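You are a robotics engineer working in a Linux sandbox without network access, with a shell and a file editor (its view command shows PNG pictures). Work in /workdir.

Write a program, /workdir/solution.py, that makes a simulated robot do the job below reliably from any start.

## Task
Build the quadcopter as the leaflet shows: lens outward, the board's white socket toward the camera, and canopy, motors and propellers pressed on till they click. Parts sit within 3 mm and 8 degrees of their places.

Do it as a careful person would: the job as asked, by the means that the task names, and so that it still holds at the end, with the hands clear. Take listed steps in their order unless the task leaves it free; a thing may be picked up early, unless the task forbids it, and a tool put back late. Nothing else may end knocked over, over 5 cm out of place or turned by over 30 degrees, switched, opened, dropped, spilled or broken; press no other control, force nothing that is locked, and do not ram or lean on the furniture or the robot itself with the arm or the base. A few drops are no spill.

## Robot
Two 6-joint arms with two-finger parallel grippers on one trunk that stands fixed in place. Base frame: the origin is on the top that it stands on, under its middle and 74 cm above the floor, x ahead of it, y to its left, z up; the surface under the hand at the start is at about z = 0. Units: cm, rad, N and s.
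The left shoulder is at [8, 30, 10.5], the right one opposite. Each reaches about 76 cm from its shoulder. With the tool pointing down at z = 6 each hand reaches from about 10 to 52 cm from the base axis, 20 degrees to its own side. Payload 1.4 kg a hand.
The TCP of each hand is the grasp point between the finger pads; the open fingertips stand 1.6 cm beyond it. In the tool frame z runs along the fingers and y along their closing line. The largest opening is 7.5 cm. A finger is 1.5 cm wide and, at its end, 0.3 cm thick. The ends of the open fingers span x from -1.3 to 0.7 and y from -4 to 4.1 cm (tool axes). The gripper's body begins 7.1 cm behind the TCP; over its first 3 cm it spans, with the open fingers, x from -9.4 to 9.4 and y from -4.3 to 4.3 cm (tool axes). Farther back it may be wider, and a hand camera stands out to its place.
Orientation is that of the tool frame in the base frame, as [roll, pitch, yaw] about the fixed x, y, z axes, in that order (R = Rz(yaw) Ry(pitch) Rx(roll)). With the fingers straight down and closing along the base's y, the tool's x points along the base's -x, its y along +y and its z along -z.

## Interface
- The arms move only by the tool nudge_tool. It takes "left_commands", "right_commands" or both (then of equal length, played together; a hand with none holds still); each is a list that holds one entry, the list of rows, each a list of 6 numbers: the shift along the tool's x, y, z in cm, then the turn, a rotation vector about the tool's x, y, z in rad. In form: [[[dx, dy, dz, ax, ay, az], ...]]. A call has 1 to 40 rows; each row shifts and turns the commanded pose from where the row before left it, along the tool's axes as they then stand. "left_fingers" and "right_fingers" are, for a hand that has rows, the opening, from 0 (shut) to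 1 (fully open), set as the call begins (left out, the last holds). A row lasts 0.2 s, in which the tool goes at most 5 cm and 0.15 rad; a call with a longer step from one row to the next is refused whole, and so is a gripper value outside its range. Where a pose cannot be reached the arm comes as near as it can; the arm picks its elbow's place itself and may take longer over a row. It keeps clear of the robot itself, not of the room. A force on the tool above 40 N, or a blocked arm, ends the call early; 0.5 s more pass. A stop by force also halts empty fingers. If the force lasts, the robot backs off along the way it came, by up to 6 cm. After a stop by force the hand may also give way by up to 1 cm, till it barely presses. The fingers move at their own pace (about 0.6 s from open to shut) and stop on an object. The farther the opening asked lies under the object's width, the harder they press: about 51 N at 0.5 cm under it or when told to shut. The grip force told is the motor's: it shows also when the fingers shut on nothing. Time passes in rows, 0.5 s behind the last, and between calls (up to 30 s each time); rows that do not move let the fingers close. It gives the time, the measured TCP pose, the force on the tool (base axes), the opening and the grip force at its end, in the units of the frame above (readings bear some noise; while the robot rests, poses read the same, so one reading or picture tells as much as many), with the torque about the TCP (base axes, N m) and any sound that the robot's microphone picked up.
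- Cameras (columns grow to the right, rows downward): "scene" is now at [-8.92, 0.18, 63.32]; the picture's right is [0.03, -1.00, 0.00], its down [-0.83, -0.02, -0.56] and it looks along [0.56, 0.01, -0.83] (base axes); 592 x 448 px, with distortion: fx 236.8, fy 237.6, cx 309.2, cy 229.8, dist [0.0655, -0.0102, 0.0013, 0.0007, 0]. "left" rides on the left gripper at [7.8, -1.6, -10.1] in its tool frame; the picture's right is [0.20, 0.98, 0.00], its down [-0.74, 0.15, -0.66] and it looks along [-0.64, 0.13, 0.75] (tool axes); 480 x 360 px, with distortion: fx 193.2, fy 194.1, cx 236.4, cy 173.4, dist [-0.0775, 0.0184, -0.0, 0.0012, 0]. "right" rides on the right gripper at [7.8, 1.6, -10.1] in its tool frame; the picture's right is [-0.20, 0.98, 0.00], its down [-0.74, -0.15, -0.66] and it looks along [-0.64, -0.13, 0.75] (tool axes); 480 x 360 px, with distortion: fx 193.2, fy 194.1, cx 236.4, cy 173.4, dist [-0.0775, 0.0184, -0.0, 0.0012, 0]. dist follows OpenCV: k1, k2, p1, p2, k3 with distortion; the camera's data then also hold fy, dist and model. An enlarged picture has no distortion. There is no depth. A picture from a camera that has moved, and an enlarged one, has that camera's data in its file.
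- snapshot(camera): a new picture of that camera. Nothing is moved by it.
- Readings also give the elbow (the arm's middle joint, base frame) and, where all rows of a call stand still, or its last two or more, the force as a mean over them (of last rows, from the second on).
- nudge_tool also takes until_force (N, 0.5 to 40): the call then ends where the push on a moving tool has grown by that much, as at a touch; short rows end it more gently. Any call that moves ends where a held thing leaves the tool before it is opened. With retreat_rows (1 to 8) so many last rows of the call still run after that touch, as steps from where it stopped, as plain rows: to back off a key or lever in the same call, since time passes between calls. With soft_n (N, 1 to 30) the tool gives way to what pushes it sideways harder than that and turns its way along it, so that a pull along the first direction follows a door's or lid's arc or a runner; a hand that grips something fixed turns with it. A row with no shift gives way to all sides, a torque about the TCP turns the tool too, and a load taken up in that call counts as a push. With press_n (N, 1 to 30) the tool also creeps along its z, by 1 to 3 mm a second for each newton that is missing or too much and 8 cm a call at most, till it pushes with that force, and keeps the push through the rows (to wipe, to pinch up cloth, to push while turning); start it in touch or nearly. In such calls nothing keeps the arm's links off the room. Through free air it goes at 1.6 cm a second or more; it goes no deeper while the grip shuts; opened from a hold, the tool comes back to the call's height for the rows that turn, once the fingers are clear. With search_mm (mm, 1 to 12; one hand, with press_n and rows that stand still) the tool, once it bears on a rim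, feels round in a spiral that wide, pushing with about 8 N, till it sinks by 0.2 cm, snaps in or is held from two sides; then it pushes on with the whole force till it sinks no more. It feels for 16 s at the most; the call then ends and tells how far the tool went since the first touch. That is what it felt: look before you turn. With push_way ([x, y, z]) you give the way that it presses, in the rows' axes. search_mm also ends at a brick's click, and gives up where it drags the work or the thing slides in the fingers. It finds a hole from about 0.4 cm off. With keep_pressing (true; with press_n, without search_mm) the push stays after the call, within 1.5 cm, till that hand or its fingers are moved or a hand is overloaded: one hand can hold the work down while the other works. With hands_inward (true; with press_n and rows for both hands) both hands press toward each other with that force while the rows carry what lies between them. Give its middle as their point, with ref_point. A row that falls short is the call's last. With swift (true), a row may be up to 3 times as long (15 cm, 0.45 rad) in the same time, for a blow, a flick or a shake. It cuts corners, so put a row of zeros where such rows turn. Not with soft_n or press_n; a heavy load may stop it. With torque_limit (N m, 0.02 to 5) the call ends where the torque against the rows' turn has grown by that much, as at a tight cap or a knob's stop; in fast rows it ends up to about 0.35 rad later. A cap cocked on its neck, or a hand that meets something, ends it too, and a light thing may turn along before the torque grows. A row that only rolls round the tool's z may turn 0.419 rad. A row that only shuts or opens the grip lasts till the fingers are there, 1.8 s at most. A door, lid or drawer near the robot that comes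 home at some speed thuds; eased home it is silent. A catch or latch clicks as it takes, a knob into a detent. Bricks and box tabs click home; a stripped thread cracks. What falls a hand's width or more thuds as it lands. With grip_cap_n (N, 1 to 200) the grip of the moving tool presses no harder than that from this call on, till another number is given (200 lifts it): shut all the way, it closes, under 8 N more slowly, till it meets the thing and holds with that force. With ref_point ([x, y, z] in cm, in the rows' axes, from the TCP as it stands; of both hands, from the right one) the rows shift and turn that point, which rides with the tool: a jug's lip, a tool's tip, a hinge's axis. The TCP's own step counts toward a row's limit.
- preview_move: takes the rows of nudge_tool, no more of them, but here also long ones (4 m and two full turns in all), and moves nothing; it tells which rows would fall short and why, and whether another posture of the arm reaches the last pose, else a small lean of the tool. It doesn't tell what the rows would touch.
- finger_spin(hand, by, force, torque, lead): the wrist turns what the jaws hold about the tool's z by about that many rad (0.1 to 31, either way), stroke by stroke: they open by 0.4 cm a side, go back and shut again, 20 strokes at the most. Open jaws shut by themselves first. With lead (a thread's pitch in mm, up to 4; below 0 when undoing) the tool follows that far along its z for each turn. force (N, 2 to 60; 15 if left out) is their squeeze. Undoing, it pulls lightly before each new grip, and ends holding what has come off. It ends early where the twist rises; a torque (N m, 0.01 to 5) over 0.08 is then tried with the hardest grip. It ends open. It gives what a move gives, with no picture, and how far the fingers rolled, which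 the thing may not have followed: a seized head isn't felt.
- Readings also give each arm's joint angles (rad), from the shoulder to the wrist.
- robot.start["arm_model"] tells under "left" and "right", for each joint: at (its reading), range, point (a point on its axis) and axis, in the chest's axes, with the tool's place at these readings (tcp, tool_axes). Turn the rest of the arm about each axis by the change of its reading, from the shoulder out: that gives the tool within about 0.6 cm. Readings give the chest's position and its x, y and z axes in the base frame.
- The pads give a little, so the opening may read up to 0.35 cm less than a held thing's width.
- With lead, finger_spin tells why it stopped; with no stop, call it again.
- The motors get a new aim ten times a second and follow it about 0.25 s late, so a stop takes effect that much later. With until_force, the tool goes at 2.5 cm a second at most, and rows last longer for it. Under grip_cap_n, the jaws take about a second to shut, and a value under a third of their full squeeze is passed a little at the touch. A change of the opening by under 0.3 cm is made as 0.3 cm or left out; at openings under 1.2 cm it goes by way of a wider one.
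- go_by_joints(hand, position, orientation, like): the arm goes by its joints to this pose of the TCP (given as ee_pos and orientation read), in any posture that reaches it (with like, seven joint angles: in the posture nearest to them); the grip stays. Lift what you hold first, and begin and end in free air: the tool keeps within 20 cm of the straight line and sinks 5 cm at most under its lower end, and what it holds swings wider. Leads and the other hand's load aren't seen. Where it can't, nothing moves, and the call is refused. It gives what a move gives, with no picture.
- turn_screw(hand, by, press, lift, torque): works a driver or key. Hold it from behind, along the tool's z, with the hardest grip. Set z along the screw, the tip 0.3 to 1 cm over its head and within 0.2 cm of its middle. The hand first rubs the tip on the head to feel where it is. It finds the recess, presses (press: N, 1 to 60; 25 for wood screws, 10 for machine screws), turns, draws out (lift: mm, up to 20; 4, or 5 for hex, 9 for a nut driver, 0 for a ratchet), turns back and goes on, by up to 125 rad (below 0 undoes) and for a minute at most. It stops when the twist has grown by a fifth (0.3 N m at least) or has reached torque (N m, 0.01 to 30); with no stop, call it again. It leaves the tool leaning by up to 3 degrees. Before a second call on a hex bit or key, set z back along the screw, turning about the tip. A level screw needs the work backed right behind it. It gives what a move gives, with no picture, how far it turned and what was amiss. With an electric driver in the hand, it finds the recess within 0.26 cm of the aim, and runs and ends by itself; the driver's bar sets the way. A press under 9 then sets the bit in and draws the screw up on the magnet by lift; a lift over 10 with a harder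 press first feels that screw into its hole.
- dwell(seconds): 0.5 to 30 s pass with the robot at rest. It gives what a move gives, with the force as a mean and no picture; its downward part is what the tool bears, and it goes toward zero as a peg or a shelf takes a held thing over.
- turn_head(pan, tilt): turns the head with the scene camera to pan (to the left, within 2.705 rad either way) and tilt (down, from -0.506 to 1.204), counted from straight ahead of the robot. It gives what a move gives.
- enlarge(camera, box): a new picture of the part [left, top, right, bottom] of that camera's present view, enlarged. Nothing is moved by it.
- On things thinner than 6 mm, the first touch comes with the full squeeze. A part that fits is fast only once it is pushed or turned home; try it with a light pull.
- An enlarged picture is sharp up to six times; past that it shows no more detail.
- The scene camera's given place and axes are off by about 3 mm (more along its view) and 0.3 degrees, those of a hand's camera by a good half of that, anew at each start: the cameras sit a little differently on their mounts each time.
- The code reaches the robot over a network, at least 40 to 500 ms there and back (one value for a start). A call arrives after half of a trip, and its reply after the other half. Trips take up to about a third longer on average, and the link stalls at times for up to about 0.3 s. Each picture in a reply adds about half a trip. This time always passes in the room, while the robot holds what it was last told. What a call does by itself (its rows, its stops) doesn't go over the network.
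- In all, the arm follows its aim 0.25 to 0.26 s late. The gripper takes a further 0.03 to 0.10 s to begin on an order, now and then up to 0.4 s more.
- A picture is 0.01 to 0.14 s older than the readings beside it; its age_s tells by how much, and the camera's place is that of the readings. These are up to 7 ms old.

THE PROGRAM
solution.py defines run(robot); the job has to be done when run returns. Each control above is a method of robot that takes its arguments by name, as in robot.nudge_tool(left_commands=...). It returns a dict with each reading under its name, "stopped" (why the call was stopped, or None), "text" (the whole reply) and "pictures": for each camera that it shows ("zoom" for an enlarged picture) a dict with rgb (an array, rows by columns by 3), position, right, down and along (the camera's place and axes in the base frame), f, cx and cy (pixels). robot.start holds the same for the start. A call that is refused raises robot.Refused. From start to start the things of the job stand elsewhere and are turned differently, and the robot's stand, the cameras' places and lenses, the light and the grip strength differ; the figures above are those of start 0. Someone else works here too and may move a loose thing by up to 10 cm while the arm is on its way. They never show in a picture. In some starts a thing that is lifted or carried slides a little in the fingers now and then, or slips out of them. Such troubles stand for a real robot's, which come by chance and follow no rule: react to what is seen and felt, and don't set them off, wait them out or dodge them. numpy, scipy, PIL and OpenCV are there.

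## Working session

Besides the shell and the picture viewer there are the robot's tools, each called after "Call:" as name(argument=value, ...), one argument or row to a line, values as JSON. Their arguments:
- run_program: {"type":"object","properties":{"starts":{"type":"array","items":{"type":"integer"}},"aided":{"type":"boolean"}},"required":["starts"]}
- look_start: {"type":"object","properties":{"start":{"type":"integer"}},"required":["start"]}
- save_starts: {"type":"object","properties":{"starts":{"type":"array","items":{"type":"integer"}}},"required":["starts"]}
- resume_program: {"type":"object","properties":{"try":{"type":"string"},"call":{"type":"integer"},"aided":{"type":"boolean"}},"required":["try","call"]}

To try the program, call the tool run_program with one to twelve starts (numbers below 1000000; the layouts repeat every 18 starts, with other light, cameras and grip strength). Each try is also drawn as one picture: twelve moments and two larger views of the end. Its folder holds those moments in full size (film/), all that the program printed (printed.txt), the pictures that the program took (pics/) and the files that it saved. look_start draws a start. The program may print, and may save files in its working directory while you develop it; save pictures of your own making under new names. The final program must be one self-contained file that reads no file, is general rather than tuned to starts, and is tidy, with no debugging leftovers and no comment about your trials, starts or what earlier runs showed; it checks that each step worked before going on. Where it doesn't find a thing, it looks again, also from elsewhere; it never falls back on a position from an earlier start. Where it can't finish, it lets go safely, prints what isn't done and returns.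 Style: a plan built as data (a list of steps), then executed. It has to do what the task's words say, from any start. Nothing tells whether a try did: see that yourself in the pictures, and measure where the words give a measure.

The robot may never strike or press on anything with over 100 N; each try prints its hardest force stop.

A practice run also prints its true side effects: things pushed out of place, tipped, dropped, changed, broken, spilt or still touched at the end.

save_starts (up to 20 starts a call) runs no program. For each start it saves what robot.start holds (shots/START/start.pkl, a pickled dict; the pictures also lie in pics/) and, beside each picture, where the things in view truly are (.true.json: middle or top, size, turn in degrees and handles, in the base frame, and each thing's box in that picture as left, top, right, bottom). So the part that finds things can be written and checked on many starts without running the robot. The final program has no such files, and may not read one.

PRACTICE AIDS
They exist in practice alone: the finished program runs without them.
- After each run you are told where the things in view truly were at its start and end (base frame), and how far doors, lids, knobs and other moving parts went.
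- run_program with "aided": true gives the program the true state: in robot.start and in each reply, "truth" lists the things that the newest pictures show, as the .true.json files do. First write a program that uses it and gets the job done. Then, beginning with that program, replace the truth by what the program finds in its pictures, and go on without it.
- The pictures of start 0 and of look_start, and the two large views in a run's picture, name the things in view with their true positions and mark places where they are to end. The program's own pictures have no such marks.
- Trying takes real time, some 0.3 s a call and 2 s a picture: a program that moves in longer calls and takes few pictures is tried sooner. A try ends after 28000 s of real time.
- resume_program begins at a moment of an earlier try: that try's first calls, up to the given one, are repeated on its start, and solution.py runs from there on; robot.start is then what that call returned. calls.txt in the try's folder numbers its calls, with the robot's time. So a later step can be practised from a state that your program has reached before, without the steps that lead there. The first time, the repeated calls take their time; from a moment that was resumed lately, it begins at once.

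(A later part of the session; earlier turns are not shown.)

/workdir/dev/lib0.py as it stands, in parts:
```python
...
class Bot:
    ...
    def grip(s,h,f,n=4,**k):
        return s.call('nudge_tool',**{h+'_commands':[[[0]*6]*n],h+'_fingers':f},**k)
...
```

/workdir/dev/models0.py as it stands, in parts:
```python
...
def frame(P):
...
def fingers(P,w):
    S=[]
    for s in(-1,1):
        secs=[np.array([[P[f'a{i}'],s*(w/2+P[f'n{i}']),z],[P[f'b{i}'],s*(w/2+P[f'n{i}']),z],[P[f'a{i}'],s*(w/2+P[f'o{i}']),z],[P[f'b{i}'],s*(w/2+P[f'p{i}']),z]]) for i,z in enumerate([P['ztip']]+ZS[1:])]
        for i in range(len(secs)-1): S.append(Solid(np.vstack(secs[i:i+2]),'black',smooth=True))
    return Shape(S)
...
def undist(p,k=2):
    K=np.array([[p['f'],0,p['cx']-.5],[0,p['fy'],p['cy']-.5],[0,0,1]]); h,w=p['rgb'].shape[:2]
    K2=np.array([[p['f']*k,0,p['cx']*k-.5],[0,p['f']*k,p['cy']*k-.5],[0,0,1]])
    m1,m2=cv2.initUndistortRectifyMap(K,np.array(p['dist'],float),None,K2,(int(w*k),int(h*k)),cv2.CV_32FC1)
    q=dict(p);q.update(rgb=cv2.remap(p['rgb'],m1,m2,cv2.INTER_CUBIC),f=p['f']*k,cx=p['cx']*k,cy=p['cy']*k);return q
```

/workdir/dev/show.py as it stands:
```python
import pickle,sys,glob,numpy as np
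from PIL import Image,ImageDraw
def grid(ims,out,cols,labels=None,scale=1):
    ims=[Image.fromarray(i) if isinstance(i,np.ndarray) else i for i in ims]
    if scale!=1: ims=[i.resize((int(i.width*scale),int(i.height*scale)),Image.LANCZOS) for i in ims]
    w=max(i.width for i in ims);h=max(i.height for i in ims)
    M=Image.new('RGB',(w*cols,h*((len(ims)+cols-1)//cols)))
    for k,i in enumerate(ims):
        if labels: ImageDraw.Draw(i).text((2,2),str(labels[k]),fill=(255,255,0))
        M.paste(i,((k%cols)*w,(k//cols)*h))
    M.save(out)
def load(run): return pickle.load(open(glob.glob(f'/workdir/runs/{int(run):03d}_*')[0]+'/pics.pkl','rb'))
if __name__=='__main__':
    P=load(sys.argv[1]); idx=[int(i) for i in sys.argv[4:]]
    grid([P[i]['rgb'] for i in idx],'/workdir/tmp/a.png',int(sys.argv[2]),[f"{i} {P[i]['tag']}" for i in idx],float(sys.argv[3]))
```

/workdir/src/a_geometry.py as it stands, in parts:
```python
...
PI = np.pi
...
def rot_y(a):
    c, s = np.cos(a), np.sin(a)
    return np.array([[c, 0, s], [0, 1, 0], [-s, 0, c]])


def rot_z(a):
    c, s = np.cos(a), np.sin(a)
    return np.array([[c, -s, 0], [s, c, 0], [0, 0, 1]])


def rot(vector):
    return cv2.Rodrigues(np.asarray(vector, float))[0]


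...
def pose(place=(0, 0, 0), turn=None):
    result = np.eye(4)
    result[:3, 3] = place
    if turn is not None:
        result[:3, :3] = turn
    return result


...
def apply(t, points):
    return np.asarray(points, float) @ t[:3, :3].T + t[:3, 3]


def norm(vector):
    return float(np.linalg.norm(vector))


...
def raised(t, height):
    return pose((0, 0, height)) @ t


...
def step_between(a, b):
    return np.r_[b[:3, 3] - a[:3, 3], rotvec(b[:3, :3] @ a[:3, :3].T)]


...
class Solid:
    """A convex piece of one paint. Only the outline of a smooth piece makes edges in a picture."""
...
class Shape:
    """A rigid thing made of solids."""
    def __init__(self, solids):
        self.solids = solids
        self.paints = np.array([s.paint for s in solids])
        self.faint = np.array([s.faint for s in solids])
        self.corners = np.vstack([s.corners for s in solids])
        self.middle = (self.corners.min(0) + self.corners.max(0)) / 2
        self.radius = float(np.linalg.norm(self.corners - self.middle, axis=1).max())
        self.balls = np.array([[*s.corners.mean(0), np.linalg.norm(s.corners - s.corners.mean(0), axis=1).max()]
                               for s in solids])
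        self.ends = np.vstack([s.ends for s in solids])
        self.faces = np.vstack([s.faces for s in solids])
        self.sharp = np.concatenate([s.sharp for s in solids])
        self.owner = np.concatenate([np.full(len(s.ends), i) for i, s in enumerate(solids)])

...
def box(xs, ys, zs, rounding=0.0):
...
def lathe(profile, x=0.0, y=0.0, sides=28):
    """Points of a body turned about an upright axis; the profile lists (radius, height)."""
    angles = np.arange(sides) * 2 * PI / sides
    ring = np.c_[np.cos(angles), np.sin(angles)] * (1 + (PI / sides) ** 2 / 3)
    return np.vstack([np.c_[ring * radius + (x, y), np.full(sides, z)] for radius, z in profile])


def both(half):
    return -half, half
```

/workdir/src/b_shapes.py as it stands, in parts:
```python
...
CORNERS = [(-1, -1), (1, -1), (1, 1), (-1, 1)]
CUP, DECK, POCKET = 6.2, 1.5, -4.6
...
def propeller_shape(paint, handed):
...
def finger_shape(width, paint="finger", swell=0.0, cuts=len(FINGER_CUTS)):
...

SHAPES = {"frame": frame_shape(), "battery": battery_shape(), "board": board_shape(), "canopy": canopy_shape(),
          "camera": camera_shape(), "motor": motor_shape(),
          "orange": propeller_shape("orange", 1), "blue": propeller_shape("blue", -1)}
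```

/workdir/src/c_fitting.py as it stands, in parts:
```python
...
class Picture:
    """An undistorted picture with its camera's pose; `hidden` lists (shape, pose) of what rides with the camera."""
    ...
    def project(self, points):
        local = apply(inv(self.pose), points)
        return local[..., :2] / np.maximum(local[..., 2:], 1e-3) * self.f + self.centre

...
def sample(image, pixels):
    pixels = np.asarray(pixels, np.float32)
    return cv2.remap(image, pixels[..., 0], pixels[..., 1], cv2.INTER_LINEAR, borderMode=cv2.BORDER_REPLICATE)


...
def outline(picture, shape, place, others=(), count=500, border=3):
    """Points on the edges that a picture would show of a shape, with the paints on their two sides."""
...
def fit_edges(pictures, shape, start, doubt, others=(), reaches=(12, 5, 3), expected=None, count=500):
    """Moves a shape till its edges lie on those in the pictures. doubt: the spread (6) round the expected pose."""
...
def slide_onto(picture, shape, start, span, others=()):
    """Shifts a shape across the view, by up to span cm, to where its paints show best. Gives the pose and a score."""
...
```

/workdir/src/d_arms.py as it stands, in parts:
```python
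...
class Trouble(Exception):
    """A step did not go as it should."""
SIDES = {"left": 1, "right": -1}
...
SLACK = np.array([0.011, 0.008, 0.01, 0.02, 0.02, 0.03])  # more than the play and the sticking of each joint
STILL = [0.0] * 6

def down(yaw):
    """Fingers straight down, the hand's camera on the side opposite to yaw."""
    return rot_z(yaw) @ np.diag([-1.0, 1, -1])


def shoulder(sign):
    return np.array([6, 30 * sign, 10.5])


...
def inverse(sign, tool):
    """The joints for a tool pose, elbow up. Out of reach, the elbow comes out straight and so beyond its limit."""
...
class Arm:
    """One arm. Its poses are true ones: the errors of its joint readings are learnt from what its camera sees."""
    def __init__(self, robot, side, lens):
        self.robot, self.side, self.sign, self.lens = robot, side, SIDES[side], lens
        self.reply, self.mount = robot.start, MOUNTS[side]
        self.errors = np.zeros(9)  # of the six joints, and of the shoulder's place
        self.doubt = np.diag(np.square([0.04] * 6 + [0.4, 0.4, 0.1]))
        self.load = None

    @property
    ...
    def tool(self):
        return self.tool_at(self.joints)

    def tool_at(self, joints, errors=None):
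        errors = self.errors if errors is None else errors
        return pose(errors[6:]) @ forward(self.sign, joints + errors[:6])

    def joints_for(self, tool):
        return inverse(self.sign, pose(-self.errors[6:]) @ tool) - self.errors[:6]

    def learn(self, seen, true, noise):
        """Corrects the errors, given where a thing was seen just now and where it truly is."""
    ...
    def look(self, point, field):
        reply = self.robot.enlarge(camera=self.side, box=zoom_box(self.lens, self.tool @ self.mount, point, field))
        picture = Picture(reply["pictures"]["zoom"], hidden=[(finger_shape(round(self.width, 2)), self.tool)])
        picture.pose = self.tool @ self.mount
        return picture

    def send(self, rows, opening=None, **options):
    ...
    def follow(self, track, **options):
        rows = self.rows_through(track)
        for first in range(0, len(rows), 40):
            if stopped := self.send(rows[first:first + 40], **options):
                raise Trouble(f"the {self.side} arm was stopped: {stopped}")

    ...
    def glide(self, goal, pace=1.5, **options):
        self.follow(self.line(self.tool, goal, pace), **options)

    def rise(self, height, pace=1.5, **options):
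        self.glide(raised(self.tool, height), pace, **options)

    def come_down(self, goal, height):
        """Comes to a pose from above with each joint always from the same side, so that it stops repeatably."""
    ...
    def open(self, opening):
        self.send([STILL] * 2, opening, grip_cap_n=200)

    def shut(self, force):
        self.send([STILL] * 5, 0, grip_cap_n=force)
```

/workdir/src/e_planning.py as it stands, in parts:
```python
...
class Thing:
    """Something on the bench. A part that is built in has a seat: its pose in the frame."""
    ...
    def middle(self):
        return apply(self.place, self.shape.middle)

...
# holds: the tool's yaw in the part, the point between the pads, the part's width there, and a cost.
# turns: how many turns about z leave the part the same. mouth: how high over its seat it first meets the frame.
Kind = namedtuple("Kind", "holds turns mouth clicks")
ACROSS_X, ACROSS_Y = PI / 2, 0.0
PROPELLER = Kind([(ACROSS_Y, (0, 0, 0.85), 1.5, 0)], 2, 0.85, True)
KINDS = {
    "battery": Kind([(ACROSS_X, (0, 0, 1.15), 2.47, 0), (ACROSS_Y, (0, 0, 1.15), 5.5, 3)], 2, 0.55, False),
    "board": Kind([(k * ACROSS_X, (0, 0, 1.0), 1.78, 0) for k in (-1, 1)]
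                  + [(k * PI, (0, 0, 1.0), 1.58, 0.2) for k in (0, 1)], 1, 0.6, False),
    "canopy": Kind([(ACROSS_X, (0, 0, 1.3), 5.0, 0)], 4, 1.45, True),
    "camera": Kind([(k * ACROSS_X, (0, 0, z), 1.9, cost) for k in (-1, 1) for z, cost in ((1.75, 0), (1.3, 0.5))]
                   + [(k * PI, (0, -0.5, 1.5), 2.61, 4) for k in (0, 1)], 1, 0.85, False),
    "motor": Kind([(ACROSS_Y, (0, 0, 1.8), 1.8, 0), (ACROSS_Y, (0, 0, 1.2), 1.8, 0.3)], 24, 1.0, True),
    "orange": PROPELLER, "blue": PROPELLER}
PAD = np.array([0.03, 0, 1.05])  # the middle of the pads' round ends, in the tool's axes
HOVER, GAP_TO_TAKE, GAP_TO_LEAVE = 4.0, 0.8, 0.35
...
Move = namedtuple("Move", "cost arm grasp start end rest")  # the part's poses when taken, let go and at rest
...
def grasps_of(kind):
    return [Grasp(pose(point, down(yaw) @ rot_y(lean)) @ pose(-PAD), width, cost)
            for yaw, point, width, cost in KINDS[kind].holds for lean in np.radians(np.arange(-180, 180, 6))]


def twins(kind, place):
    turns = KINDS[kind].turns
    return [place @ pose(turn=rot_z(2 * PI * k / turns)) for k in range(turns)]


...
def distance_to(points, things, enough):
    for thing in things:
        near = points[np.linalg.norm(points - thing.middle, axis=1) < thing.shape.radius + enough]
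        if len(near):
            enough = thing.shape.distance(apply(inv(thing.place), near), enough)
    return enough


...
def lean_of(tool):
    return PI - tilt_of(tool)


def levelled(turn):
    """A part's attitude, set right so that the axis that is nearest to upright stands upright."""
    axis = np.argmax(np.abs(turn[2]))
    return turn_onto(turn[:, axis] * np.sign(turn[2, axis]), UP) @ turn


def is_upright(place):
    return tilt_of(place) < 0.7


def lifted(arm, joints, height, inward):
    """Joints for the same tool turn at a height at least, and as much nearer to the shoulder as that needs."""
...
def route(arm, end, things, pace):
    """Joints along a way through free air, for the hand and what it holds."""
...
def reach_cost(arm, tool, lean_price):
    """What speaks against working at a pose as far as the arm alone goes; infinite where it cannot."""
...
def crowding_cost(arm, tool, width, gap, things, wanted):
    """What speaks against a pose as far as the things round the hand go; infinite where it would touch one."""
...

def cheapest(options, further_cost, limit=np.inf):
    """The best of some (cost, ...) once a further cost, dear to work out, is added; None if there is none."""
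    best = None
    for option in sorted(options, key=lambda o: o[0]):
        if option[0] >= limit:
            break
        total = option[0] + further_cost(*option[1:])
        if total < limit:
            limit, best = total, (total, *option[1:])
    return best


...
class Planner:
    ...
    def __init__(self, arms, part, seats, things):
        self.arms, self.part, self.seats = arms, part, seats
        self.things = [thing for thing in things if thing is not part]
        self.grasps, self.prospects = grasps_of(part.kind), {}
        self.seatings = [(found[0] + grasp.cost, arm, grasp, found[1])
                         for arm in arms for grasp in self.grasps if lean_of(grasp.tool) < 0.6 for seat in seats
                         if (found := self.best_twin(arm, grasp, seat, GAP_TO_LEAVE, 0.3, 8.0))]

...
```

```bash
cd /workdir && python3 - <<'E'
p='src/e_planning.py'; s=open(p).read()
s=s[:s.index('def cheapest(')]+'''def cheapest(options, further_cost, limit=np.inf, enough=8):
    """The best of some (cost, ...) once a further cost, dear to work out, is added; None if there is none."""
    best = None
    for option in sorted(options, key=cost_of):
        if option[0] >= limit or not enough:
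            break
        total = option[0] + further_cost(*option[1:])
        enough -= total < np.inf
        if total < limit:
            limit, best = total, (total, *option[1:])
    return best


def cost_of(option):
    return option[0] if option else np.inf


class Planner:
    """Finds the next move that brings a part nearer to one of some seats: into it, or to a free spot."""

    def __init__(self, arms, part, seats, things):
        self.arms, self.part, self.seats = arms, part, seats
        self.things = [thing for thing in things if thing is not part]
        self.grasps, self.prospects = grasps_of(part.kind), {}
        self.seatings = [(found[0] + grasp.cost, arm, grasp, found[1])
                         for arm in arms for grasp in self.grasps if lean_of(grasp.tool) < 0.6 for seat in seats
                         if (found := self.best_twin(arm, grasp, seat, GAP_TO_LEAVE, 0.3, 8.0))]

    def next_move(self):
        place = self.part.place
        if not is_upright(place):
            return self.set_down(place, turning=True) or self.set_down(place)
        move = self.direct(place)
        return self.set_down(place, limit=cost_of(move) - 2.5) or move

    def best_twin(self, arm, grasp, place, gap, wanted, lean_price):
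        def crowding(twin):
            return crowding_cost(arm, twin @ grasp.tool, grasp.width, gap, self.things, wanted)

        return cheapest([(reach_cost(arm, twin @ grasp.tool, lean_price), twin)
                         for twin in twins(self.part.kind, place)], crowding)

    def taking(self, arm, grasp, place):
        return self.best_twin(arm, grasp, place, GAP_TO_TAKE, 0.5, 1.0)

    def direct(self, place):
        best = cheapest(self.seatings, lambda arm, grasp, seat: cost_of(self.taking(arm, grasp, place)), enough=30)
        if not best:
            return None
        cost, arm, grasp, seat = best
        return Move(cost, arm, grasp, self.taking(arm, grasp, place)[1], seat, None)

    def spots(self):
        """Free places on the bench between the arms, the roomiest and nearest first."""
        radius = np.linalg.norm(self.part.shape.corners[:, :2], axis=1).max()
        rated = []
        for x, y in itertools.product(np.arange(14, 46, 2.0), np.arange(-34, 35, 2.0)):
            free = distance_to(np.array([[x, y, 0.5], [x, y, 1.4]]), self.things, radius + 5) - radius
            way = norm(self.part.middle[:2] - (x, y)) + norm(self.seats[0][:2, 3] - (x, y))
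            rated.append((way / 40 + 0.5 * (5 - free) if free > 1.5 else np.inf, x, y))
        chosen = []
        for cost, x, y in sorted(rated):
            if cost < np.inf and all(np.hypot(x - a, y - b) > 5 for _, a, b in chosen):
                chosen.append((cost, x, y))
        return chosen

    @staticmethod
    def attitudes(grasp, start, turning):
        """(cost, attitude when let go, attitude at rest). A part that is let go at a slant settles on its face."""
        turn = levelled(start[:3, :3])
        if not turning:
            return [(0.0, turn, turn)]
        axis = turn @ grasp.tool[:3, 1]
        senses = [s for s in (-1, 1) if (rot(s * PI / 2 * axis) @ turn)[2, 2] > turn[2, 2] + 0.5]
        options = [(12 * slant ** 2, rot(s * (PI / 2 - slant) * axis) @ turn, rot(s * PI / 2 * axis) @ turn)
                   for s in senses for slant in (0.1, 0.2, 0.3, 0.4)]
        return [option for option in options if (option[1] @ grasp.tool[:3, :3])[2, 2] < -0.7]

    def takings(self, place, turning):
        return sorted(((found[0] + grasp.cost + slant_cost, arm, grasp, found[1], turn, rest)
                       for arm in self.arms for grasp in self.grasps if (found := self.taking(arm, grasp, place))
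                       for slant_cost, turn, rest in self.attitudes(grasp, found[1], turning)), key=cost_of)

    def on_bench(self, x, y, turn):
        corners = (self.part.shape.corners - self.part.shape.middle) @ turn.T
        return pose((x, y, -corners[:, 2].min()), turn) @ pose(-self.part.shape.middle)

    def prospect(self, rest):
        """What the next move from a pose of rest would cost."""
        key = min(tuple(twin.round(1).ravel()) for twin in twins(self.part.kind, rest))
        if key not in self.prospects:
            self.prospects[key] = (cost_of(self.direct(rest)) if is_upright(rest)
                                   else min(map(cost_of, self.takings(rest, True)), default=np.inf))
        return self.prospects[key]

    def set_down(self, place, turning=False, limit=np.inf):
        """The best move to a free spot, with or without a quarter turn toward upright, if it costs under limit."""
        def landing(arm, grasp, start, end, rest):
            cost = crowding_cost(arm, end @ grasp.tool, grasp.width, GAP_TO_LEAVE, self.things, 0.5)
            return cost if cost == np.inf else cost + min(self.prospect(rest), 20 if turning else np.inf)

        if limit < 7:
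            return None
        takings, best, finds = self.takings(place, turning), None, 0
        takings = [option for arm in self.arms for option in [o for o in takings if o[1] is arm][:8]]
        for spot_cost, x, y in self.spots():
            options = []
            for (cost, arm, grasp, start, turn, rest), yaw in itertools.product(takings, np.arange(12) * PI / 6):
                end = self.on_bench(x, y, rot_z(yaw) @ turn)
                options.append((cost + spot_cost + reach_cost(arm, end @ grasp.tool, 1.0),
                                arm, grasp, start, end, self.on_bench(x, y, rot_z(yaw) @ rest)))
            if found := cheapest(options, landing, limit - 3):
                best, limit = Move(*found), found[0] + 3
            finds += limit < 22
            if finds == 5:
                break
        return best
'''
s=s.replace('cheapest(options, landing, limit - 3)','cheapest(options, landing, limit)').replace('found[0] + 3\n','found[0]\n')
open(p,'w').write(s)
p='src/a_geometry.py'; s=open(p).read()
s=s.replace("        self.middle = (self.corners.min(0)","        self.outer = self.corners[ConvexHull(self.corners).vertices]\n        self.middle = (self.corners.min(0)")
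open(p,'w').write(s)
p='src/d_arms.py'; s=open(p).read()
s=s.replace("        self.load = None\n","        self.load, self.grip = None, None  # the part that it holds, and that part's pose in the tool\n")
open(p,'w').write(s)
p='src/b_shapes.py'; s=open(p).read()
s=s.replace('''SHAPES = {"frame"''','''def leaflet_shape():
    return Shape([Solid(np.vstack([box(both(9.65), both(21), (0, 0.1)), box(both(0.1), both(21), (0, 26.5))]), "paper")])


def robot_shape():
    """The mast of the scene camera and the arms' feet."""
    solids = [Solid(lathe([(5.2, 0), (5.2, 1.5)], sides=12), "robot"), Solid(box((-12, 3.6), both(3.6), (0, 60)), "robot")]
    for y in both(30):
        solids += [Solid(box((1.5, 10.5), (y - 10.3, y + 10.3), (0, 0.6)), "robot"),
                   Solid(lathe([(5, 0), (6.5, 8), (6.5, 15)], 6, y, 12), "robot")]
    return Shape(solids)


SHAPES = {"frame"''').replace('''"blue": propeller_shape("blue", -1)}''','''"blue": propeller_shape("blue", -1),
          "rest": Shape([Solid(box(both(3), both(3), (0, 1.3)), "pine")]),
          "plank": Shape([Solid(box(both(11), both(5.5), (0, 0.9)), "pine")]),
          "leaflet": leaflet_shape(), "robot": robot_shape()}''')
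open(p,'w').write(s)
E
cat >> dev/devtools.py <<'E'

NAMES={'quadcopter frame':'frame','flight battery':'battery','flight board':'board','flight camera':'camera','quadcopter motor':'motor','orange propeller':'orange','blue propeller':'blue','white canopy':'canopy','board rest':'rest','propeller board':'plank','quadcopter leaflet':'leaflet'}
def truth_pose(t):
    k=NAMES.get(t['name']); c=np.array(t['centre'],float); yaw=np.radians(t['yaw'])
    if k is None: return None,None
    if k=='motor' and t['tilt']>45:
        R=rot_z(yaw)@rot_y(PI/2); return k,pose(c-R@[0,0,1.5],R)
    if k=='leaflet': yaw+=PI/2
    z=t['foot_top_z'][0] if t['tilt']<2 else c[2]-t['size'][2]/2
    if k=='camera': c=c+rot_z(yaw)@[0,0.45,0]
    return k,pose([c[0],c[1],z],rot_z(yaw))
def truth_list(s):
    t=[]
    for h in('scene','left','right'):
        for x in json.load(open(f'/workdir/shots/{s}/pics/000_{h}.true.json'))['things']:
            if not any(y['centre']==x['centre'] and y['name']==x['name'] for y in t): t.append(x)
    return t
E
cat > dev/plan_test.py <<'E'
import sys; sys.path.insert(0,'/workdir/dev')
from devtools import *
import time
SEATS=[('battery',[pose((0,0,1.5))]),('board',[pose((0,0,3.46))]),('canopy',[pose((0,0,3.19))]),('camera',[pose((0,POCKET,1.5))])]+[('motor',[pose((sx*CUP,sy*CUP,1.5))]) for sx,sy in CORNERS]+[('orange' if sx==sy else 'blue',[pose((sx*CUP,sy*CUP,3.7))]) for sx,sy in CORNERS]
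class R: start={}
def mk(side):
    a=Arm(R,side,None); return a
arms=[mk('left'),mk('right')]
for s in map(int,sys.argv[1:]):
    things=[Thing(k,T) for k,T in map(truth_pose,truth_list(s)) if k]+[Thing('robot',pose())]
    fr=[t for t in things if t.kind=='frame'][0]; t0=time.time(); out=[]
    for kind,seats in SEATS:
        c=[t for t in things if t.kind==kind and t.seat is None]
        if not c: out.append(kind[:3]+' missing'); continue
        p=min(c,key=lambda t:norm(t.middle-apply(fr.place,seats[0][:3,3]))); o=kind[:3]
        for n in range(5):
            m=Planner(arms,p,[fr.place@x for x in seats],things).next_move()
            if m is None: o+=' NONE(%.0f,%.0f)'%tuple(p.middle[:2]); break
            o+=' %s%s%.0f/%.0f[%.1f]'%(m.arm.side[0].upper(),'' if m.rest is None else '~',np.degrees(lean_of(m.start@m.grasp.tool)),np.degrees(lean_of(m.end@m.grasp.tool)),m.cost)
            p.place=m.end if m.rest is None else m.rest
            if m.rest is None: break
        p.place=fr.place@seats[0]; p.seat=seats[0]; out.append(o)
    print(s,'%.0fs'%(time.time()-t0),'; '.join(out),flush=True)
E
export OMP_NUM_THREADS=1; (python3 dev/plan_test.py 0 1 2 3 > tmp/p1.txt 2>&1 & python3 dev/plan_test.py 4 5 8 14 > tmp/p2.txt 2>&1; wait); cat tmp/p1.txt tmp/p2.txt
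```

```text
0 36s bat L0/0[6.1]; boa L0/0[1.4]; can L6/6[1.6]; cam missing; mot L~0/0[5.5] L~42/37[4.9] L0/0[0.9]; mot R~36/37[7.9] L0/0[1.2]; mot L~0/0[7.0] L~42/37[6.9] L0/0[1.7]; mot L~0/0[6.5] L~42/37[5.5] L0/0[1.1]; ora L0/0[2.5]; blu L0/0[3.1]; ora L12/12[4.6]; blu R~0/0[7.5] L0/0[2.7]
1 17s bat L12/12[1.6]; boa L0/0[1.5]; can L18/18[2.5]; cam L0/0[0.9]; mot L~42/37[5.7] L0/0[0.8]; mot L~24/43[7.3] L0/0[1.1]; mot L~42/37[6.7] L0/0[1.3]; mot L~0/0[7.2] L~42/37[5.4] L0/0[1.0]; ora L0/0[2.8]; blu R0/0[2.2]; ora R0/0[3.4]; blu R18/18[5.5]
2 21s bat L12/12[2.2]; boa L0/0[1.9]; can R0/0[1.3]; cam L0/0[1.3]; mot R~6/6[7.3] L~42/37[6.5] R0/0[1.3]; mot R~30/43[7.3] L0/0[1.4]; mot L~42/37[5.7] L0/0[1.1]; mot L~24/43[7.5] L0/0[1.3]; ora R0/0[2.0]; blu R0/0[3.7]; ora R6/6[3.4]; blu R0/0[1.8]
3 21s bat L12/12[1.7]; boa L0/0[1.7]; can L0/0[1.3]; cam L0/0[8.4]; mot L~0/0[6.7] L~42/37[6.4] L0/0[1.4]; mot L~24/43[7.0] L0/0[1.1]; mot L~24/43[6.6] L0/0[0.8]; mot L~42/37[6.3] L0/0[0.9]; ora L6/6[3.9]; blu L18/18[5.4]; ora L0/0[2.2]; blu R6/6[4.8]
4 9s bat L12/12[2.0]; boa L0/0[2.0]; can R0/0[1.2]; cam R0/0[1.4]; mot R~36/37[7.1] R0/0[1.1]; mot R~36/37[6.8] L0/0[1.4]; mot R~24/43[11.3] L0/0[1.3]; mot L~42/37[7.0] R0/0[1.2]; ora R0/0[2.3]; blu R0/0[2.7]; ora missing; blu R~6/6[9.6] R12/12[3.8]
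5 19s bat L12/12[2.0]; boa L0/0[2.1]; can R18/18[2.6]; cam L6/6[1.8]; mot R~0/0[7.3] R~42/37[5.8] R0/0[1.3]; mot L~42/37[5.7] L0/0[1.3]; mot L~24/43[7.8] L0/0[1.1]; mot L~42/37[7.3] L0/0[1.5]; ora R6/6[3.8]; blu L0/0[2.9]; ora R0/0[4.0]; blu R0/0[2.1]
8 7s bat L12/12[2.5]; boa L18/18[3.7]; can R18/18[2.6]; cam L6/6[2.5]; mot L~36/37[6.8] L0/0[1.5]; mot L~24/43[10.3] R0/0[1.3]; mot L~36/37[12.0] L30/30[5.7]; mot L~30/43[7.8] L0/0[2.4]; ora L0/0[3.3]; blu R0/0[2.7]; ora R18/18[6.7]; blu R18/18[5.9]
14 8s bat R12/12[1.7]; boa L18/18[3.5]; can R6/6[1.6]; cam R24/24[4.4]; mot R~42/37[7.0] L0/0[1.6]; mot R~36/37[6.2] R0/0[1.2]; mot L~36/37[8.4] R0/0[1.7]; mot L~42/37[7.6] R0/0[2.6]; ora R0/0[3.4]; blu R18/18[5.4]; ora R6/6[3.6]; blu R12/12[4.6]
```

```bash
cd /workdir && python3 - <<'E'
p='src/e_planning.py'; s=open(p).read()
s=s.replace('''# turns: how many turns about z leave the part the same. mouth: how high over its seat it first meets the frame.
Kind = namedtuple("Kind", "holds turns mouth clicks")''','''# turns: how many turns about z leave the part the same. mouth: how high over its seat it first meets the frame.
# clear: how high over its seat it is free to swing.
Kind = namedtuple("Kind", "holds turns mouth clear clicks")''')
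s=s.replace("2, 0.85, True)","2, 0.85, 1.9, True)").replace("[(ACROSS_X, (0, 0, 1.15), 2.47, 0)","[(ACROSS_X, (0, -0.4, 1.15), 2.47, 0)").replace("2, 0.55, False)","2, 0.55, 3.0, False)").replace("1, 0.6, False)","1, 0.6, 1.7, False)").replace("4, 1.45, True)","4, 1.45, 2.5, True)").replace("1, 0.85, False)","1, 0.85, 1.9, False)").replace("24, 1.0, True)","24, 1.0, 2.1, True)").replace("2.61, 4)","2.61, 9)")
open(p,'w').write(s)
E
cat > src/g_skills.py <<'E'
# ---------------------------------------------------------------- taking, setting down and building in

GRIP, FIRM_GRIP = 15, 40  # N


def turned_doubt(axes, spreads):
    """The covariance of a pose whose shifts and turns have these spreads along some axes."""
    both_axes = np.kron(np.eye(2), axes)
    return both_axes @ np.diag(np.square(spreads)) @ both_axes.T


class Hands:
    """What the two arms can do with the things on the bench."""

    def __init__(self, robot):
        self.robot = robot
        self.arms = [Arm(robot, side, robot.start["pictures"][side]) for side in SIDES]
        self.things, self.frame = [Thing("robot", pose())], None

    def others(self, thing):
        """What may hide a part of a thing."""
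        return [other.body for other in self.things if other is not thing and other.kind in SEEN
                and norm(other.middle - thing.middle) < other.shape.radius + thing.shape.radius + 3]

    def put_frame(self, place):
        self.frame.place = place
        for thing in self.things:
            if thing.seat is not None:
                thing.place = place @ thing.seat

    def park(self, arm):
        joints = PARKED * (1, 1, 1, 1, 1, 1)
        if np.abs(arm.joints - joints).max() > 0.1:
            arm.follow(route(arm, joints, self.things, 4.5))

    def travel(self, arm, tool, **options):
        self.park(self.arms[arm is self.arms[0]])
        arm.follow(route(arm, arm.joints_for(tool), self.things, 3.0 if arm.load else 4.5), **options)
        if arm.load:
            arm.load.place = arm.tool @ arm.grip

    # looking

    def find(self, arm, thing, span, doubt):
        """Fits a thing that lies within span of where it is thought to be."""
        others, shape = self.others(thing), thing.shape
        wide = arm.look(thing.middle, 2 * (shape.radius + span))
        start, _ = slide_onto(wide, shape, thing.place, span, others)
        fit = fit_edges([wide], shape, start, doubt, others, (18, 9, 4), thing.place)
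        log('find', thing.kind, fit, thing.place, wide, shape, others)
        if fit.match < 0.45 or fit.seen < 30:
            raise Trouble(f"the {thing.kind} is not where it was")
        return fit.pose

    def refit(self, pictures, thing, doubt, reaches=(16, 8, 4)):
        others = self.others(thing)
        fit = fit_edges(pictures, thing.shape, thing.place, doubt, others, reaches)
        log('refit', thing.kind, fit, thing.place, pictures[0], thing.shape, others)
        if fit.match < 0.4 or fit.seen < 30:
            raise Trouble(f"the {thing.kind} is not where it should be")
        return fit.pose

    def calibrate(self, arm):
        """Learns the errors of an arm's readings from the frame, and its camera's seat from its own fingers."""
        true = self.frame.place
        outward = np.arctan2(*(true[:2, 3] - shoulder(arm.sign)[:2])[::-1])
        for k, (height, roll, lean) in enumerate(((13, 0, 0), (9, 1.1, 0.15), (9, -1.1, -0.15))):
            turn = down(outward + roll) @ rot_y(lean)
            view = lifted(arm, arm.joints_for(pose(true[:3, 3] + 3 * turn[:, 0] + height * UP, turn)), height, 0)
            self.travel(arm, arm.tool_at(view), opening=7.5)
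            if k == 0:
                picture, shape = arm.look(apply(arm.tool, (0, 0, -0.5)), 9), finger_shape(round(arm.width, 2), "black", 0, 6)
                picture.hidden = []
                fit = fit_edges([picture], shape, arm.tool, np.array([0.2] * 3 + [0.003] * 3))
                log('fingers', arm.side, fit, arm.tool, picture, shape, [])
                if fit.match > 0.3:
                    arm.mount = inv(fit.pose) @ picture.pose
            seen = self.find(arm, self.frame, 4.5 if k == 0 else 2.5, np.array([3, 3, 2, 0.08, 0.08, 0.1]))
            arm.learn(seen, true, [0.12, 0.12, 0.08, 0.005, 0.005, 0.008])
            log('errors', np.degrees(arm.errors[:6]), arm.errors[6:])

    def check_load(self, arm, picture):
        part = arm.load
        if arm.width < arm.held_width - 0.3:
            raise Trouble(f"the {part.kind} slipped out of the fingers")
        part.place = arm.tool @ arm.grip
        part.place = self.refit([picture], part, turned_doubt(arm.tool[:3, :3], [0.3, 0.1, 0.3, 0.04, 0.15, 0.1]))
        arm.grip = inv(arm.tool) @ part.place

    def look_at_load(self, arm):
        return arm.look(apply(arm.tool @ arm.grip, arm.load.shape.middle), 2 * arm.load.shape.radius + 1.5)

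    # handling

    def take(self, move, part):
        arm, grasp, part.place = move.arm, move.grasp, move.start
        slant = 0.15 if part.kind in ("orange", "blue") else 0.015
        self.travel(arm, raised(part.place @ grasp.tool, HOVER), opening=grasp.width + 2 * GAP_TO_TAKE)
        part.place = self.find(arm, part, 1.5, np.array([1, 1, 0.3, slant, slant, 0.2]))
        height = 0.9
        for _ in range(5):
            arm.glide(raised(part.place @ grasp.tool, height))
            picture = arm.look(part.middle, 2 * part.shape.radius + 1.5)
            part.place = self.refit([picture], part, np.array([0.3, 0.3, 0.2, slant, slant, 0.05]))
            miss = step_between(arm.tool, part.place @ grasp.tool)
            log('miss', miss[:3], np.degrees(miss[3:]))
            if norm(miss[:2]) < 0.2 and abs(miss[2]) < 0.12:
                break
            height = 0
        arm.shut(GRIP)
        if abs(arm.width - grasp.width + 0.1) > 0.4:
            raise Trouble(f"the fingers did not close on the {part.kind}")
        arm.load, arm.grip, arm.held_width = part, inv(arm.tool) @ part.place, arm.width
        arm.grip[1, 3] -= apply(arm.grip, apply(grasp.tool, PAD))[1]
        arm.rise(HOVER)
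        self.check_load(arm, self.look_at_load(arm))
        log('grip', step_between(inv(grasp.tool), arm.grip))

    def let_go(self, arm):
        arm.open(arm.held_width + 2 * GAP_TO_LEAVE + 0.1)
        arm.load = None
        arm.rise(HOVER)

    def set_down(self, move, part):
        arm = move.arm
        self.travel(arm, raised(move.end @ inv(arm.grip), HOVER))
        self.check_load(arm, self.look_at_load(arm))
        arm.glide(raised(move.end @ inv(arm.grip), 0.5))
        arm.send([STILL] * 10, press_n=4, push_way=[float(v) for v in -arm.tool[2, :3]])
        log('landed', step_between(move.end, arm.tool @ arm.grip))
        self.look_at_load(arm)
        self.let_go(arm)
        part.place = move.rest
        part.place = self.find(arm, part, 1.5, np.array([1, 1, 0.3, 0.015, 0.015, 0.2]))

    def aim(self, arm, seat):
        """The tool's pose with its load in a seat, as its camera sees them both now."""
        close = arm.look((apply(self.frame.place, seat[:3, 3]) + apply(arm.tool @ arm.grip, arm.load.shape.middle)) / 2,
                         2 * arm.load.shape.radius + 3)
        self.check_load(arm, close)
        wide = arm.look(self.frame.middle, 16)
        self.put_frame(self.refit([wide, close], self.frame, np.array([0.3, 0.3, 0.2, 0.01, 0.01, 0.03]), (12, 6, 3)))
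        return self.frame.place @ seat @ inv(arm.grip)

    def build_in(self, move, part):
        arm, kind, seat = move.arm, KINDS[part.kind], inv(self.frame.place) @ move.end
        self.travel(arm, raised(move.end @ inv(arm.grip), HOVER))
        self.put_frame(self.find(arm, self.frame, 1.5, np.array([1, 1, 0.4, 0.02, 0.02, 0.05])))
        goal, level = self.aim(arm, seat), kind.mouth + 0.3
        for height, allowed in ((kind.clear, 0.2), (level, 0.04)):
            for _ in range(7):
                arm.come_down(raised(goal, height), max(kind.clear - height, 0.6))
                goal = self.aim(arm, seat)
                miss = step_between(arm.tool @ arm.grip, raised(self.frame.place @ seat, height))
                log('miss', miss[:3], np.degrees(miss[3:]))
                if norm(miss[:2]) + abs(miss[5]) * part.shape.radius / 2 < allowed:
                    break
        for k in range(int(level / 0.3) + 4):
            arm.rise(-0.3)
            self.aim(arm, seat)
            miss = step_between(self.frame.place @ seat, part.place)
            log('sinking', miss[:3], np.degrees(miss[3:]))
        if kind.clicks:
            for force in (10, 20, 30):
                arm.send([STILL] * 10, press_n=force, push_way=[float(v) for v in -arm.tool[2, :3]], grip_cap_n=FIRM_GRIP)
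                self.aim(arm, seat)
                miss = step_between(self.frame.place @ seat, part.place)
                log('pressed', force, miss[:3], np.degrees(miss[3:]))
        self.let_go(arm)
        self.put_frame(self.find(arm, self.frame, 1.0, np.array([1, 1, 0.4, 0.02, 0.02, 0.05])))
        part.place = self.refit([arm.look(part.middle, 2 * part.shape.radius + 1.5)], part, np.array([0.2] * 3 + [0.05] * 3))
        miss = step_between(self.frame.place @ seat, part.place)
        log('seated', miss[:3], np.degrees(miss[3:]))
        part.seat = seat
E
cat >> src/d_arms.py <<'E'
E
python3 - <<'E'
import sys; sys.path.insert(0,'/workdir/dev')
from devtools import *
for p in ([14,46,12],[18,44,16],[20,44,20]):
    p=np.array(p,float); yaw=np.arctan2(p[1]-30,p[0]-6)
    print(inverse(1,pose(p,down(yaw))), inverse(-1,pose(p*[1,-1,1],down(-yaw))))
E
```

```text
[-1.107 -0.188  2.015  1.315  1.571 -0.   ] [-1.107 -0.188  2.015  1.315  1.571 -0.   ]
[-0.862 -0.158  1.831  1.468  1.571 -0.   ] [-0.862 -0.158  1.831  1.468  1.571 -0.   ]
[-0.785 -0.075  1.596  1.62   1.571  0.   ] [-0.785 -0.075  1.596  1.62   1.571  0.   ]
```

```bash
cd /workdir && sed -i 's/^STILL = \[0.0\] \* 6/PARKED = np.array([-1.1, -0.2, 1.9, 1.3, PI \/ 2, 0])\nSTILL = [0.0] * 6/' src/d_arms.py && sed -i 's/joints = PARKED \* (1, 1, 1, 1, 1, 1)/joints = PARKED/; s/^GRIP, FIRM_GRIP = 15, 40  # N/GRIP, FIRM_GRIP = 15, 40  # N\nSEEN = ("frame", "rest", "plank", *KINDS)/' src/g_skills.py && cat > dev/harness.py <<'E'
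import sys, os, time, traceback; sys.path.insert(0,'/workdir/dev')
import devtools as D
from devtools import *
cv2.setNumThreads(1)
LOG=open('log.txt','w'); os.makedirs('fits',exist_ok=True); ST=dict(n=0,clock=0,fits=0,t0=time.time())
def fmt(x):
    if isinstance(x,np.ndarray): return '['+' '.join('%.2f'%v for v in x.ravel())+']'
    if isinstance(x,float): return '%.2f'%x
    return str(x)
def log(*a):
    if len(a)==7 and isinstance(a[2],Fit):
        tag,kind,fit,before,pic,shape,others=a; d=step_between(before,fit.pose); k=ST['fits']=ST['fits']+1
        try:
            im=np.clip(pic.rgb*1.15,0,255).astype('u1'); l=outline(pic,shape,fit.pose,others,700)
            for (x,y),w in zip(l.pixels,l.weights): im[int(round(y)),int(round(x))]=(255,255,0) if w>.5 else (255,80,255)
            cv2.imwrite('fits/%04d.jpg'%k,im[:,:,::-1],[1,92])
            pickle.dump(dict(call=getattr(pic,'call',ST['n']),pose=pic.pose,kind=kind,before=before,fit=fit.pose,width=ST.get('width'),tool=pic.hidden[0][1] if pic.hidden else None,others=[(next((n for n,s in SHAPES.items() if s is o[0]),None),o[1]) for o in others]),open('fits/%04d.pkl'%k,'wb'))
        except Exception as e: print('draw',e,file=LOG)
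        a=('  #%d'%k,tag,kind,'m%.2f n%d'%(fit.match,fit.seen),d[:3],np.degrees(d[3:]))
    print(*map(fmt,a),file=LOG,flush=True)
D.log=log
class Proxy:
    def __init__(s,r): s.r=r; s.start=r.start; s.Refused=r.Refused; s.truth=r.start.get('truth'); s.seen=set(r.start)
    def __getattr__(s,name):
        def f(**k):
            r=getattr(s.r,name)(**k); ST['n']+=1; ST['clock']=r.get('clock',ST['clock'])
            if r.get('truth'): s.truth=r['truth']
            if name not in('enlarge','snapshot'):
                h='left' if 'left_commands' in k else 'right'; ST['width']=r[h+'_width']
                extra={x:r[x] for x in r if x not in s.seen and x not in('truth','text') and 'mean force' not in x}
                opts={x:(round(v,2) if isinstance(v,float) else v) for x,v in k.items() if 'commands' not in x and x!='push_way'}
                print('%d t%.0f %s%d %s -> %s F%s w%.2f g%.0f %s %s'%(ST['n'],ST['clock'],h[0].upper(),len(k.get(h+'_commands',[[]])[0]),opts or '',fmt(np.array(r[h+'_ee_pos'])),' '.join('%.0f'%v for v in r[h+'_wrist_force']),r[h+'_width'],r[h+'_finger_force'],r.get('stopped') or '',extra or ''),file=LOG,flush=True)
            return r
        return f
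def dump(h,extra=None):
    st=dict(things=[(t.kind,t.place,t.seat) for t in h.things],arms=[(a.errors,a.doubt,a.mount) for a in h.arms],lens=[{k:v for k,v in a.lens.items()} for a in h.arms],extra=extra)
    pickle.dump(st,open('state_%d.pkl'%ST['n'],'wb')); log('STATE',ST['n'])
def restore(robot,path,cls):
    st=pickle.load(open(path,'rb')); robot.start=dict(robot.start); robot.start['pictures']=dict(robot.start.get('pictures') or {},left=st['lens'][0],right=st['lens'][1])
    ST['n']=int(path.split('_')[-1][:-4])
    h=cls(robot); h.things=[]
    for k,p,s in st['things']:
        t=Thing(k,p); t.seat=s; h.things.append(t)
    h.frame=[t for t in h.things if t.kind=='frame'][0]
    for a,(e,d,m) in zip(h.arms,st['arms']): a.errors,a.doubt,a.mount=e,d,m
    return h
SEATS=[('battery',pose((0,0,1.5))),('board',pose((0,0,3.46))),('canopy',pose((0,0,3.19))),('camera',pose((0,POCKET,1.5)))]+[('motor',pose((sx*CUP,sy*CUP,1.5))) for sx,sy in CORNERS]+[('orange' if sx==sy else 'blue',pose((sx*CUP,sy*CUP,3.7))) for sx,sy in CORNERS]
def aided(robot,steps,state=None):
    robot=Proxy(robot)
    try:
        if state: h=restore(robot,state,Hands)
        else:
            h=Hands(robot)
            for a in h.arms: h.park(a)
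            r=robot.snapshot(camera='scene')
            h.things+=[Thing(k,T) for k,T in map(truth_pose,robot.truth) if k]; h.frame=[t for t in h.things if t.kind=='frame'][0]
            for a in h.arms: h.calibrate(a)
        for i in steps:
            dump(h); kind,seat=SEATS[i]; log('=====',kind)
            c=[t for t in h.things if t.kind==kind and t.seat is None]
            p=min(c,key=lambda t:norm(t.middle-apply(h.frame.place,seat[:3,3])))
            while p.seat is None:
                m=Planner(h.arms,p,[h.frame.place@seat],h.things).next_move()
                log('MOVE',m.arm.side,m.rest is not None,np.degrees(lean_of(m.start@m.grasp.tool)),np.degrees(lean_of(m.end@m.grasp.tool)),m.cost)
                h.take(m,p)
                (h.build_in if m.rest is None else h.set_down)(m,p)
        dump(h)
    except Exception:
        log(traceback.format_exc()); print(traceback.format_exc()[-600:])
    print('calls',ST['n'],'clock',ST['clock'],'wall',time.time()-ST['t0'])
E
cat > solution.py <<'E'
import sys; sys.path.insert(0,'/workdir/dev')
def run(robot):
    import harness
    harness.aided(robot,[0,1,2,3])
E
cat > dev/sf.py <<'E'
import sys,glob; sys.path.insert(0,'/workdir/dev')
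from show import grid
from PIL import Image
d=glob.glob(f'/workdir/runs/{int(sys.argv[1]):03d}_*')[0]
def f(i): return d+'/fits/%04d.jpg'%int(i) if i.isdigit() else glob.glob(d+'/pics/%03d_*.png'%int(i[1:]))[0]
grid([Image.open(f(i)).convert('RGB') for i in sys.argv[4:]],'/workdir/tmp/a.png',int(sys.argv[2]),sys.argv[4:],float(sys.argv[3]))
E
```

```text
(no output)
```

Call:
run_program(
  starts=[1],
  aided=true,
)

```text
start 1: the program ran to its end; ended at 5 s after 2 calls; force stops 0; side effects: none; picture: runs/007_start1/film.png
truly, at the start (base frame, cm): quadcopter frame middle [22.8, 7.4, 2.0], turned -81.0 degrees; flight battery middle [31.4, 34.0, 0.8], turned 176.0 degrees; flight board middle [36.0, 24.3, 1.9], turned -122.0 degrees; flight camera middle [23.3, 33.1, 1.2], turned 50.0 degrees; quadcopter motor middle [38.2, 15.3, 0.9], turned -116.0 degrees; quadcopter motor middle [44.7, 46.0, 0.9], turned 5.0 degrees; quadcopter motor middle [34.6, 9.6, 0.9], turned 155.0 degrees; quadcopter motor middle [46.6, 17.0, 0.9], turned 178.0 degrees; orange propeller middle [42.4, -29.5, 0.6], turned 14.0 degrees; blue propeller middle [17.6, -15.4, 0.6], turned -137.0 degrees; orange propeller middle [40.9, 4.0, 0.6], turned -96.0 degrees; blue propeller middle [34.0, -13.8, 1.5], turned 95.0 degrees; white canopy middle [46.1, -1.6, 1.3], turned -90.0 degrees; board rest middle [36.0, 24.3, 0.7], turned -122.0 degrees; propeller board middle [34.8, -14.5, 0.8], turned -90.0 degrees; quadcopter leaflet middle [60.9, 10.0, 13.3], turned -90.0 degrees
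truly, at the end (base frame, cm): quadcopter frame middle [22.8, 7.4, 2.0], turned -81.0 degrees; flight battery middle [31.4, 34.0, 0.8], turned 176.0 degrees; flight board middle [36.0, 24.3, 1.9], turned -122.0 degrees; flight camera middle [23.3, 33.1, 1.2], turned 50.0 degrees; quadcopter motor middle [38.2, 15.3, 0.9], turned -116.0 degrees; quadcopter motor middle [44.7, 46.0, 0.9], turned 5.0 degrees; quadcopter motor middle [34.6, 9.6, 0.9], turned 155.0 degrees; quadcopter motor middle [46.6, 17.0, 0.9], turned 178.0 degrees; orange propeller middle [42.4, -29.5, 0.6], turned 14.0 degrees; blue propeller middle [17.6, -15.4, 0.6], turned -137.0 degrees; orange propeller middle [40.9, 4.0, 0.6], turned -96.0 degrees; blue propeller middle [34.0, -13.8, 1.5], turned 95.0 degrees; white canopy middle [46.1, -1.6, 1.3], turned -90.0 degrees; propeller board middle [34.8, -14.5, 0.8], turned -90.0 degrees; board rest middle [36.0, 24.3, 0.7], turned -122.0 degrees
Traceback (most recent call last):
  File "/workdir/dev/harness.py", line 54, in aided
    for a in h.arms: h.park(a)
                     ~~~~~~^^^
  File "/workdir/src/g_skills.py", line 35, in park
    arm.follow(route(arm, joints, self.things, 4.5))
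    ~~~~~~~~~~^^^^^^^^^^^^^^^^^^^^^^^^^^^^^^^^^^^^^^
  File "/workdir/src/d_arms.py", line 146, in follow
    raise Trouble(f"the {self.side} arm was stopped: {stopped}")
devtools.Trouble: the right arm was stopped: stopped in row 7 (right hand): the arm was blocked; the commanded pose is now the measured one

calls 2 clock 4.8 wall 5.85606050491333
```

```bash
cd /workdir && cat runs/007_start1/log.txt; ls runs/007_start1/film
```

```text
1 t3 L9  -> [15.66 48.56 14.87] F-0 0 0 w7.50 g0  {"left joints allow a turn about the tool's z of": [2.269, -2.269]}
2 t5 R9  -> [27.98 -44.72 15.24] F-2 2 -1 w7.50 g0 stopped in row 7 (right hand): the arm was blocked; the commanded pose is now the measured one {"right joints allow a turn about the tool's z of": [2.094, -2.094], 'the right forearm leant on something, up to 24 N': '', 'stops so far': 1, 'stopped in row 7 (right hand)': 'the arm was blocked; the commanded pose is now the measured one'}
Traceback (most recent call last):
  File "/workdir/dev/harness.py", line 54, in aided
    for a in h.arms: h.park(a)
                     ~~~~~~^^^
  File "/workdir/src/g_skills.py", line 35, in park
    arm.follow(route(arm, joints, self.things, 4.5))
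    ~~~~~~~~~~^^^^^^^^^^^^^^^^^^^^^^^^^^^^^^^^^^^^^^
  File "/workdir/src/d_arms.py", line 146, in follow
    raise Trouble(f"the {self.side} arm was stopped: {stopped}")
devtools.Trouble: the right arm was stopped: stopped in row 7 (right hand): the arm was blocked; the commanded pose is now the measured one

00_0s.png
01_0s.png
02_0s.png
03_0s.png
04_0s.png
05_0s.png
06_5s.png
07_5s.png
08_5s.png
09_5s.png
10_5s.png
11_5s.png
```

View /workdir/runs/007_start1/film.png

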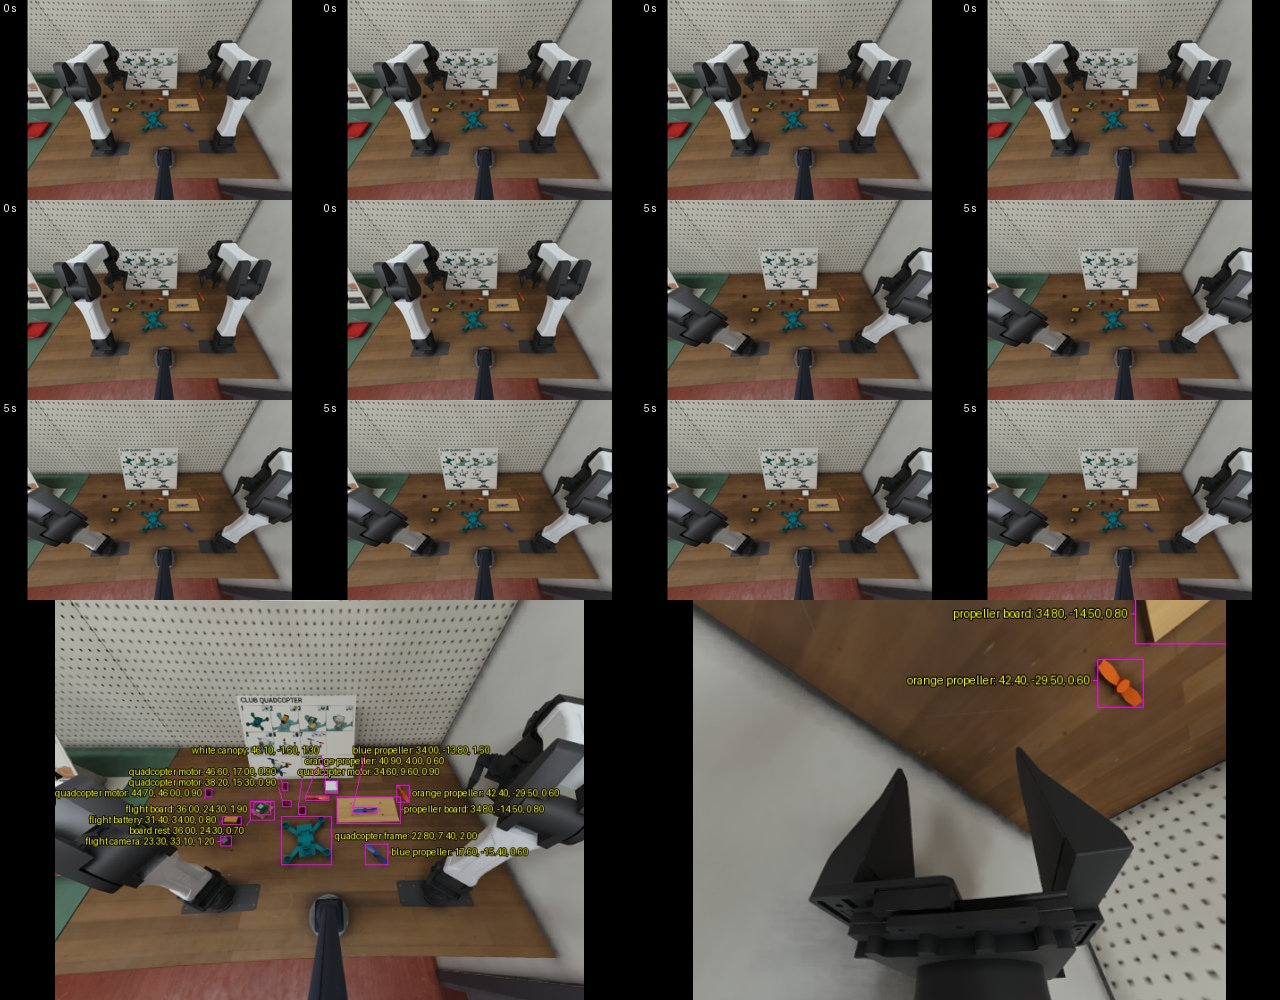

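```bash
cd /workdir && cat > tmp/m.py <<'E'
import sys; sys.path.insert(0,'/workdir/dev')
from models0 import *
ims=[]
X,Y=np.meshgrid(np.arange(85,-10,-0.5),np.arange(85,-90,-0.5),indexing='ij')
for s in range(18):
    st=pickle.load(open(f'/workdir/shots/{s}/start.pkl','rb'))
    p=Picture(undist(st['pictures']['scene'],1))
    im=sample(p.rgb,p.project(np.stack([X,Y,0*X],-1))); im=np.clip(im*1.3,0,255).astype('u1')
    for y in (-50,-60,-70,50,60): im[::4,int((85-y)*2)]=(255,255,0)
    for x in (60,70): im[int((85-x)*2),::4]=(255,0,255)
    ims.append(im)
grid(ims,'tmp/a.png',4,list(range(18)))
E
python3 tmp/m.py
```

```text
(no output)
```

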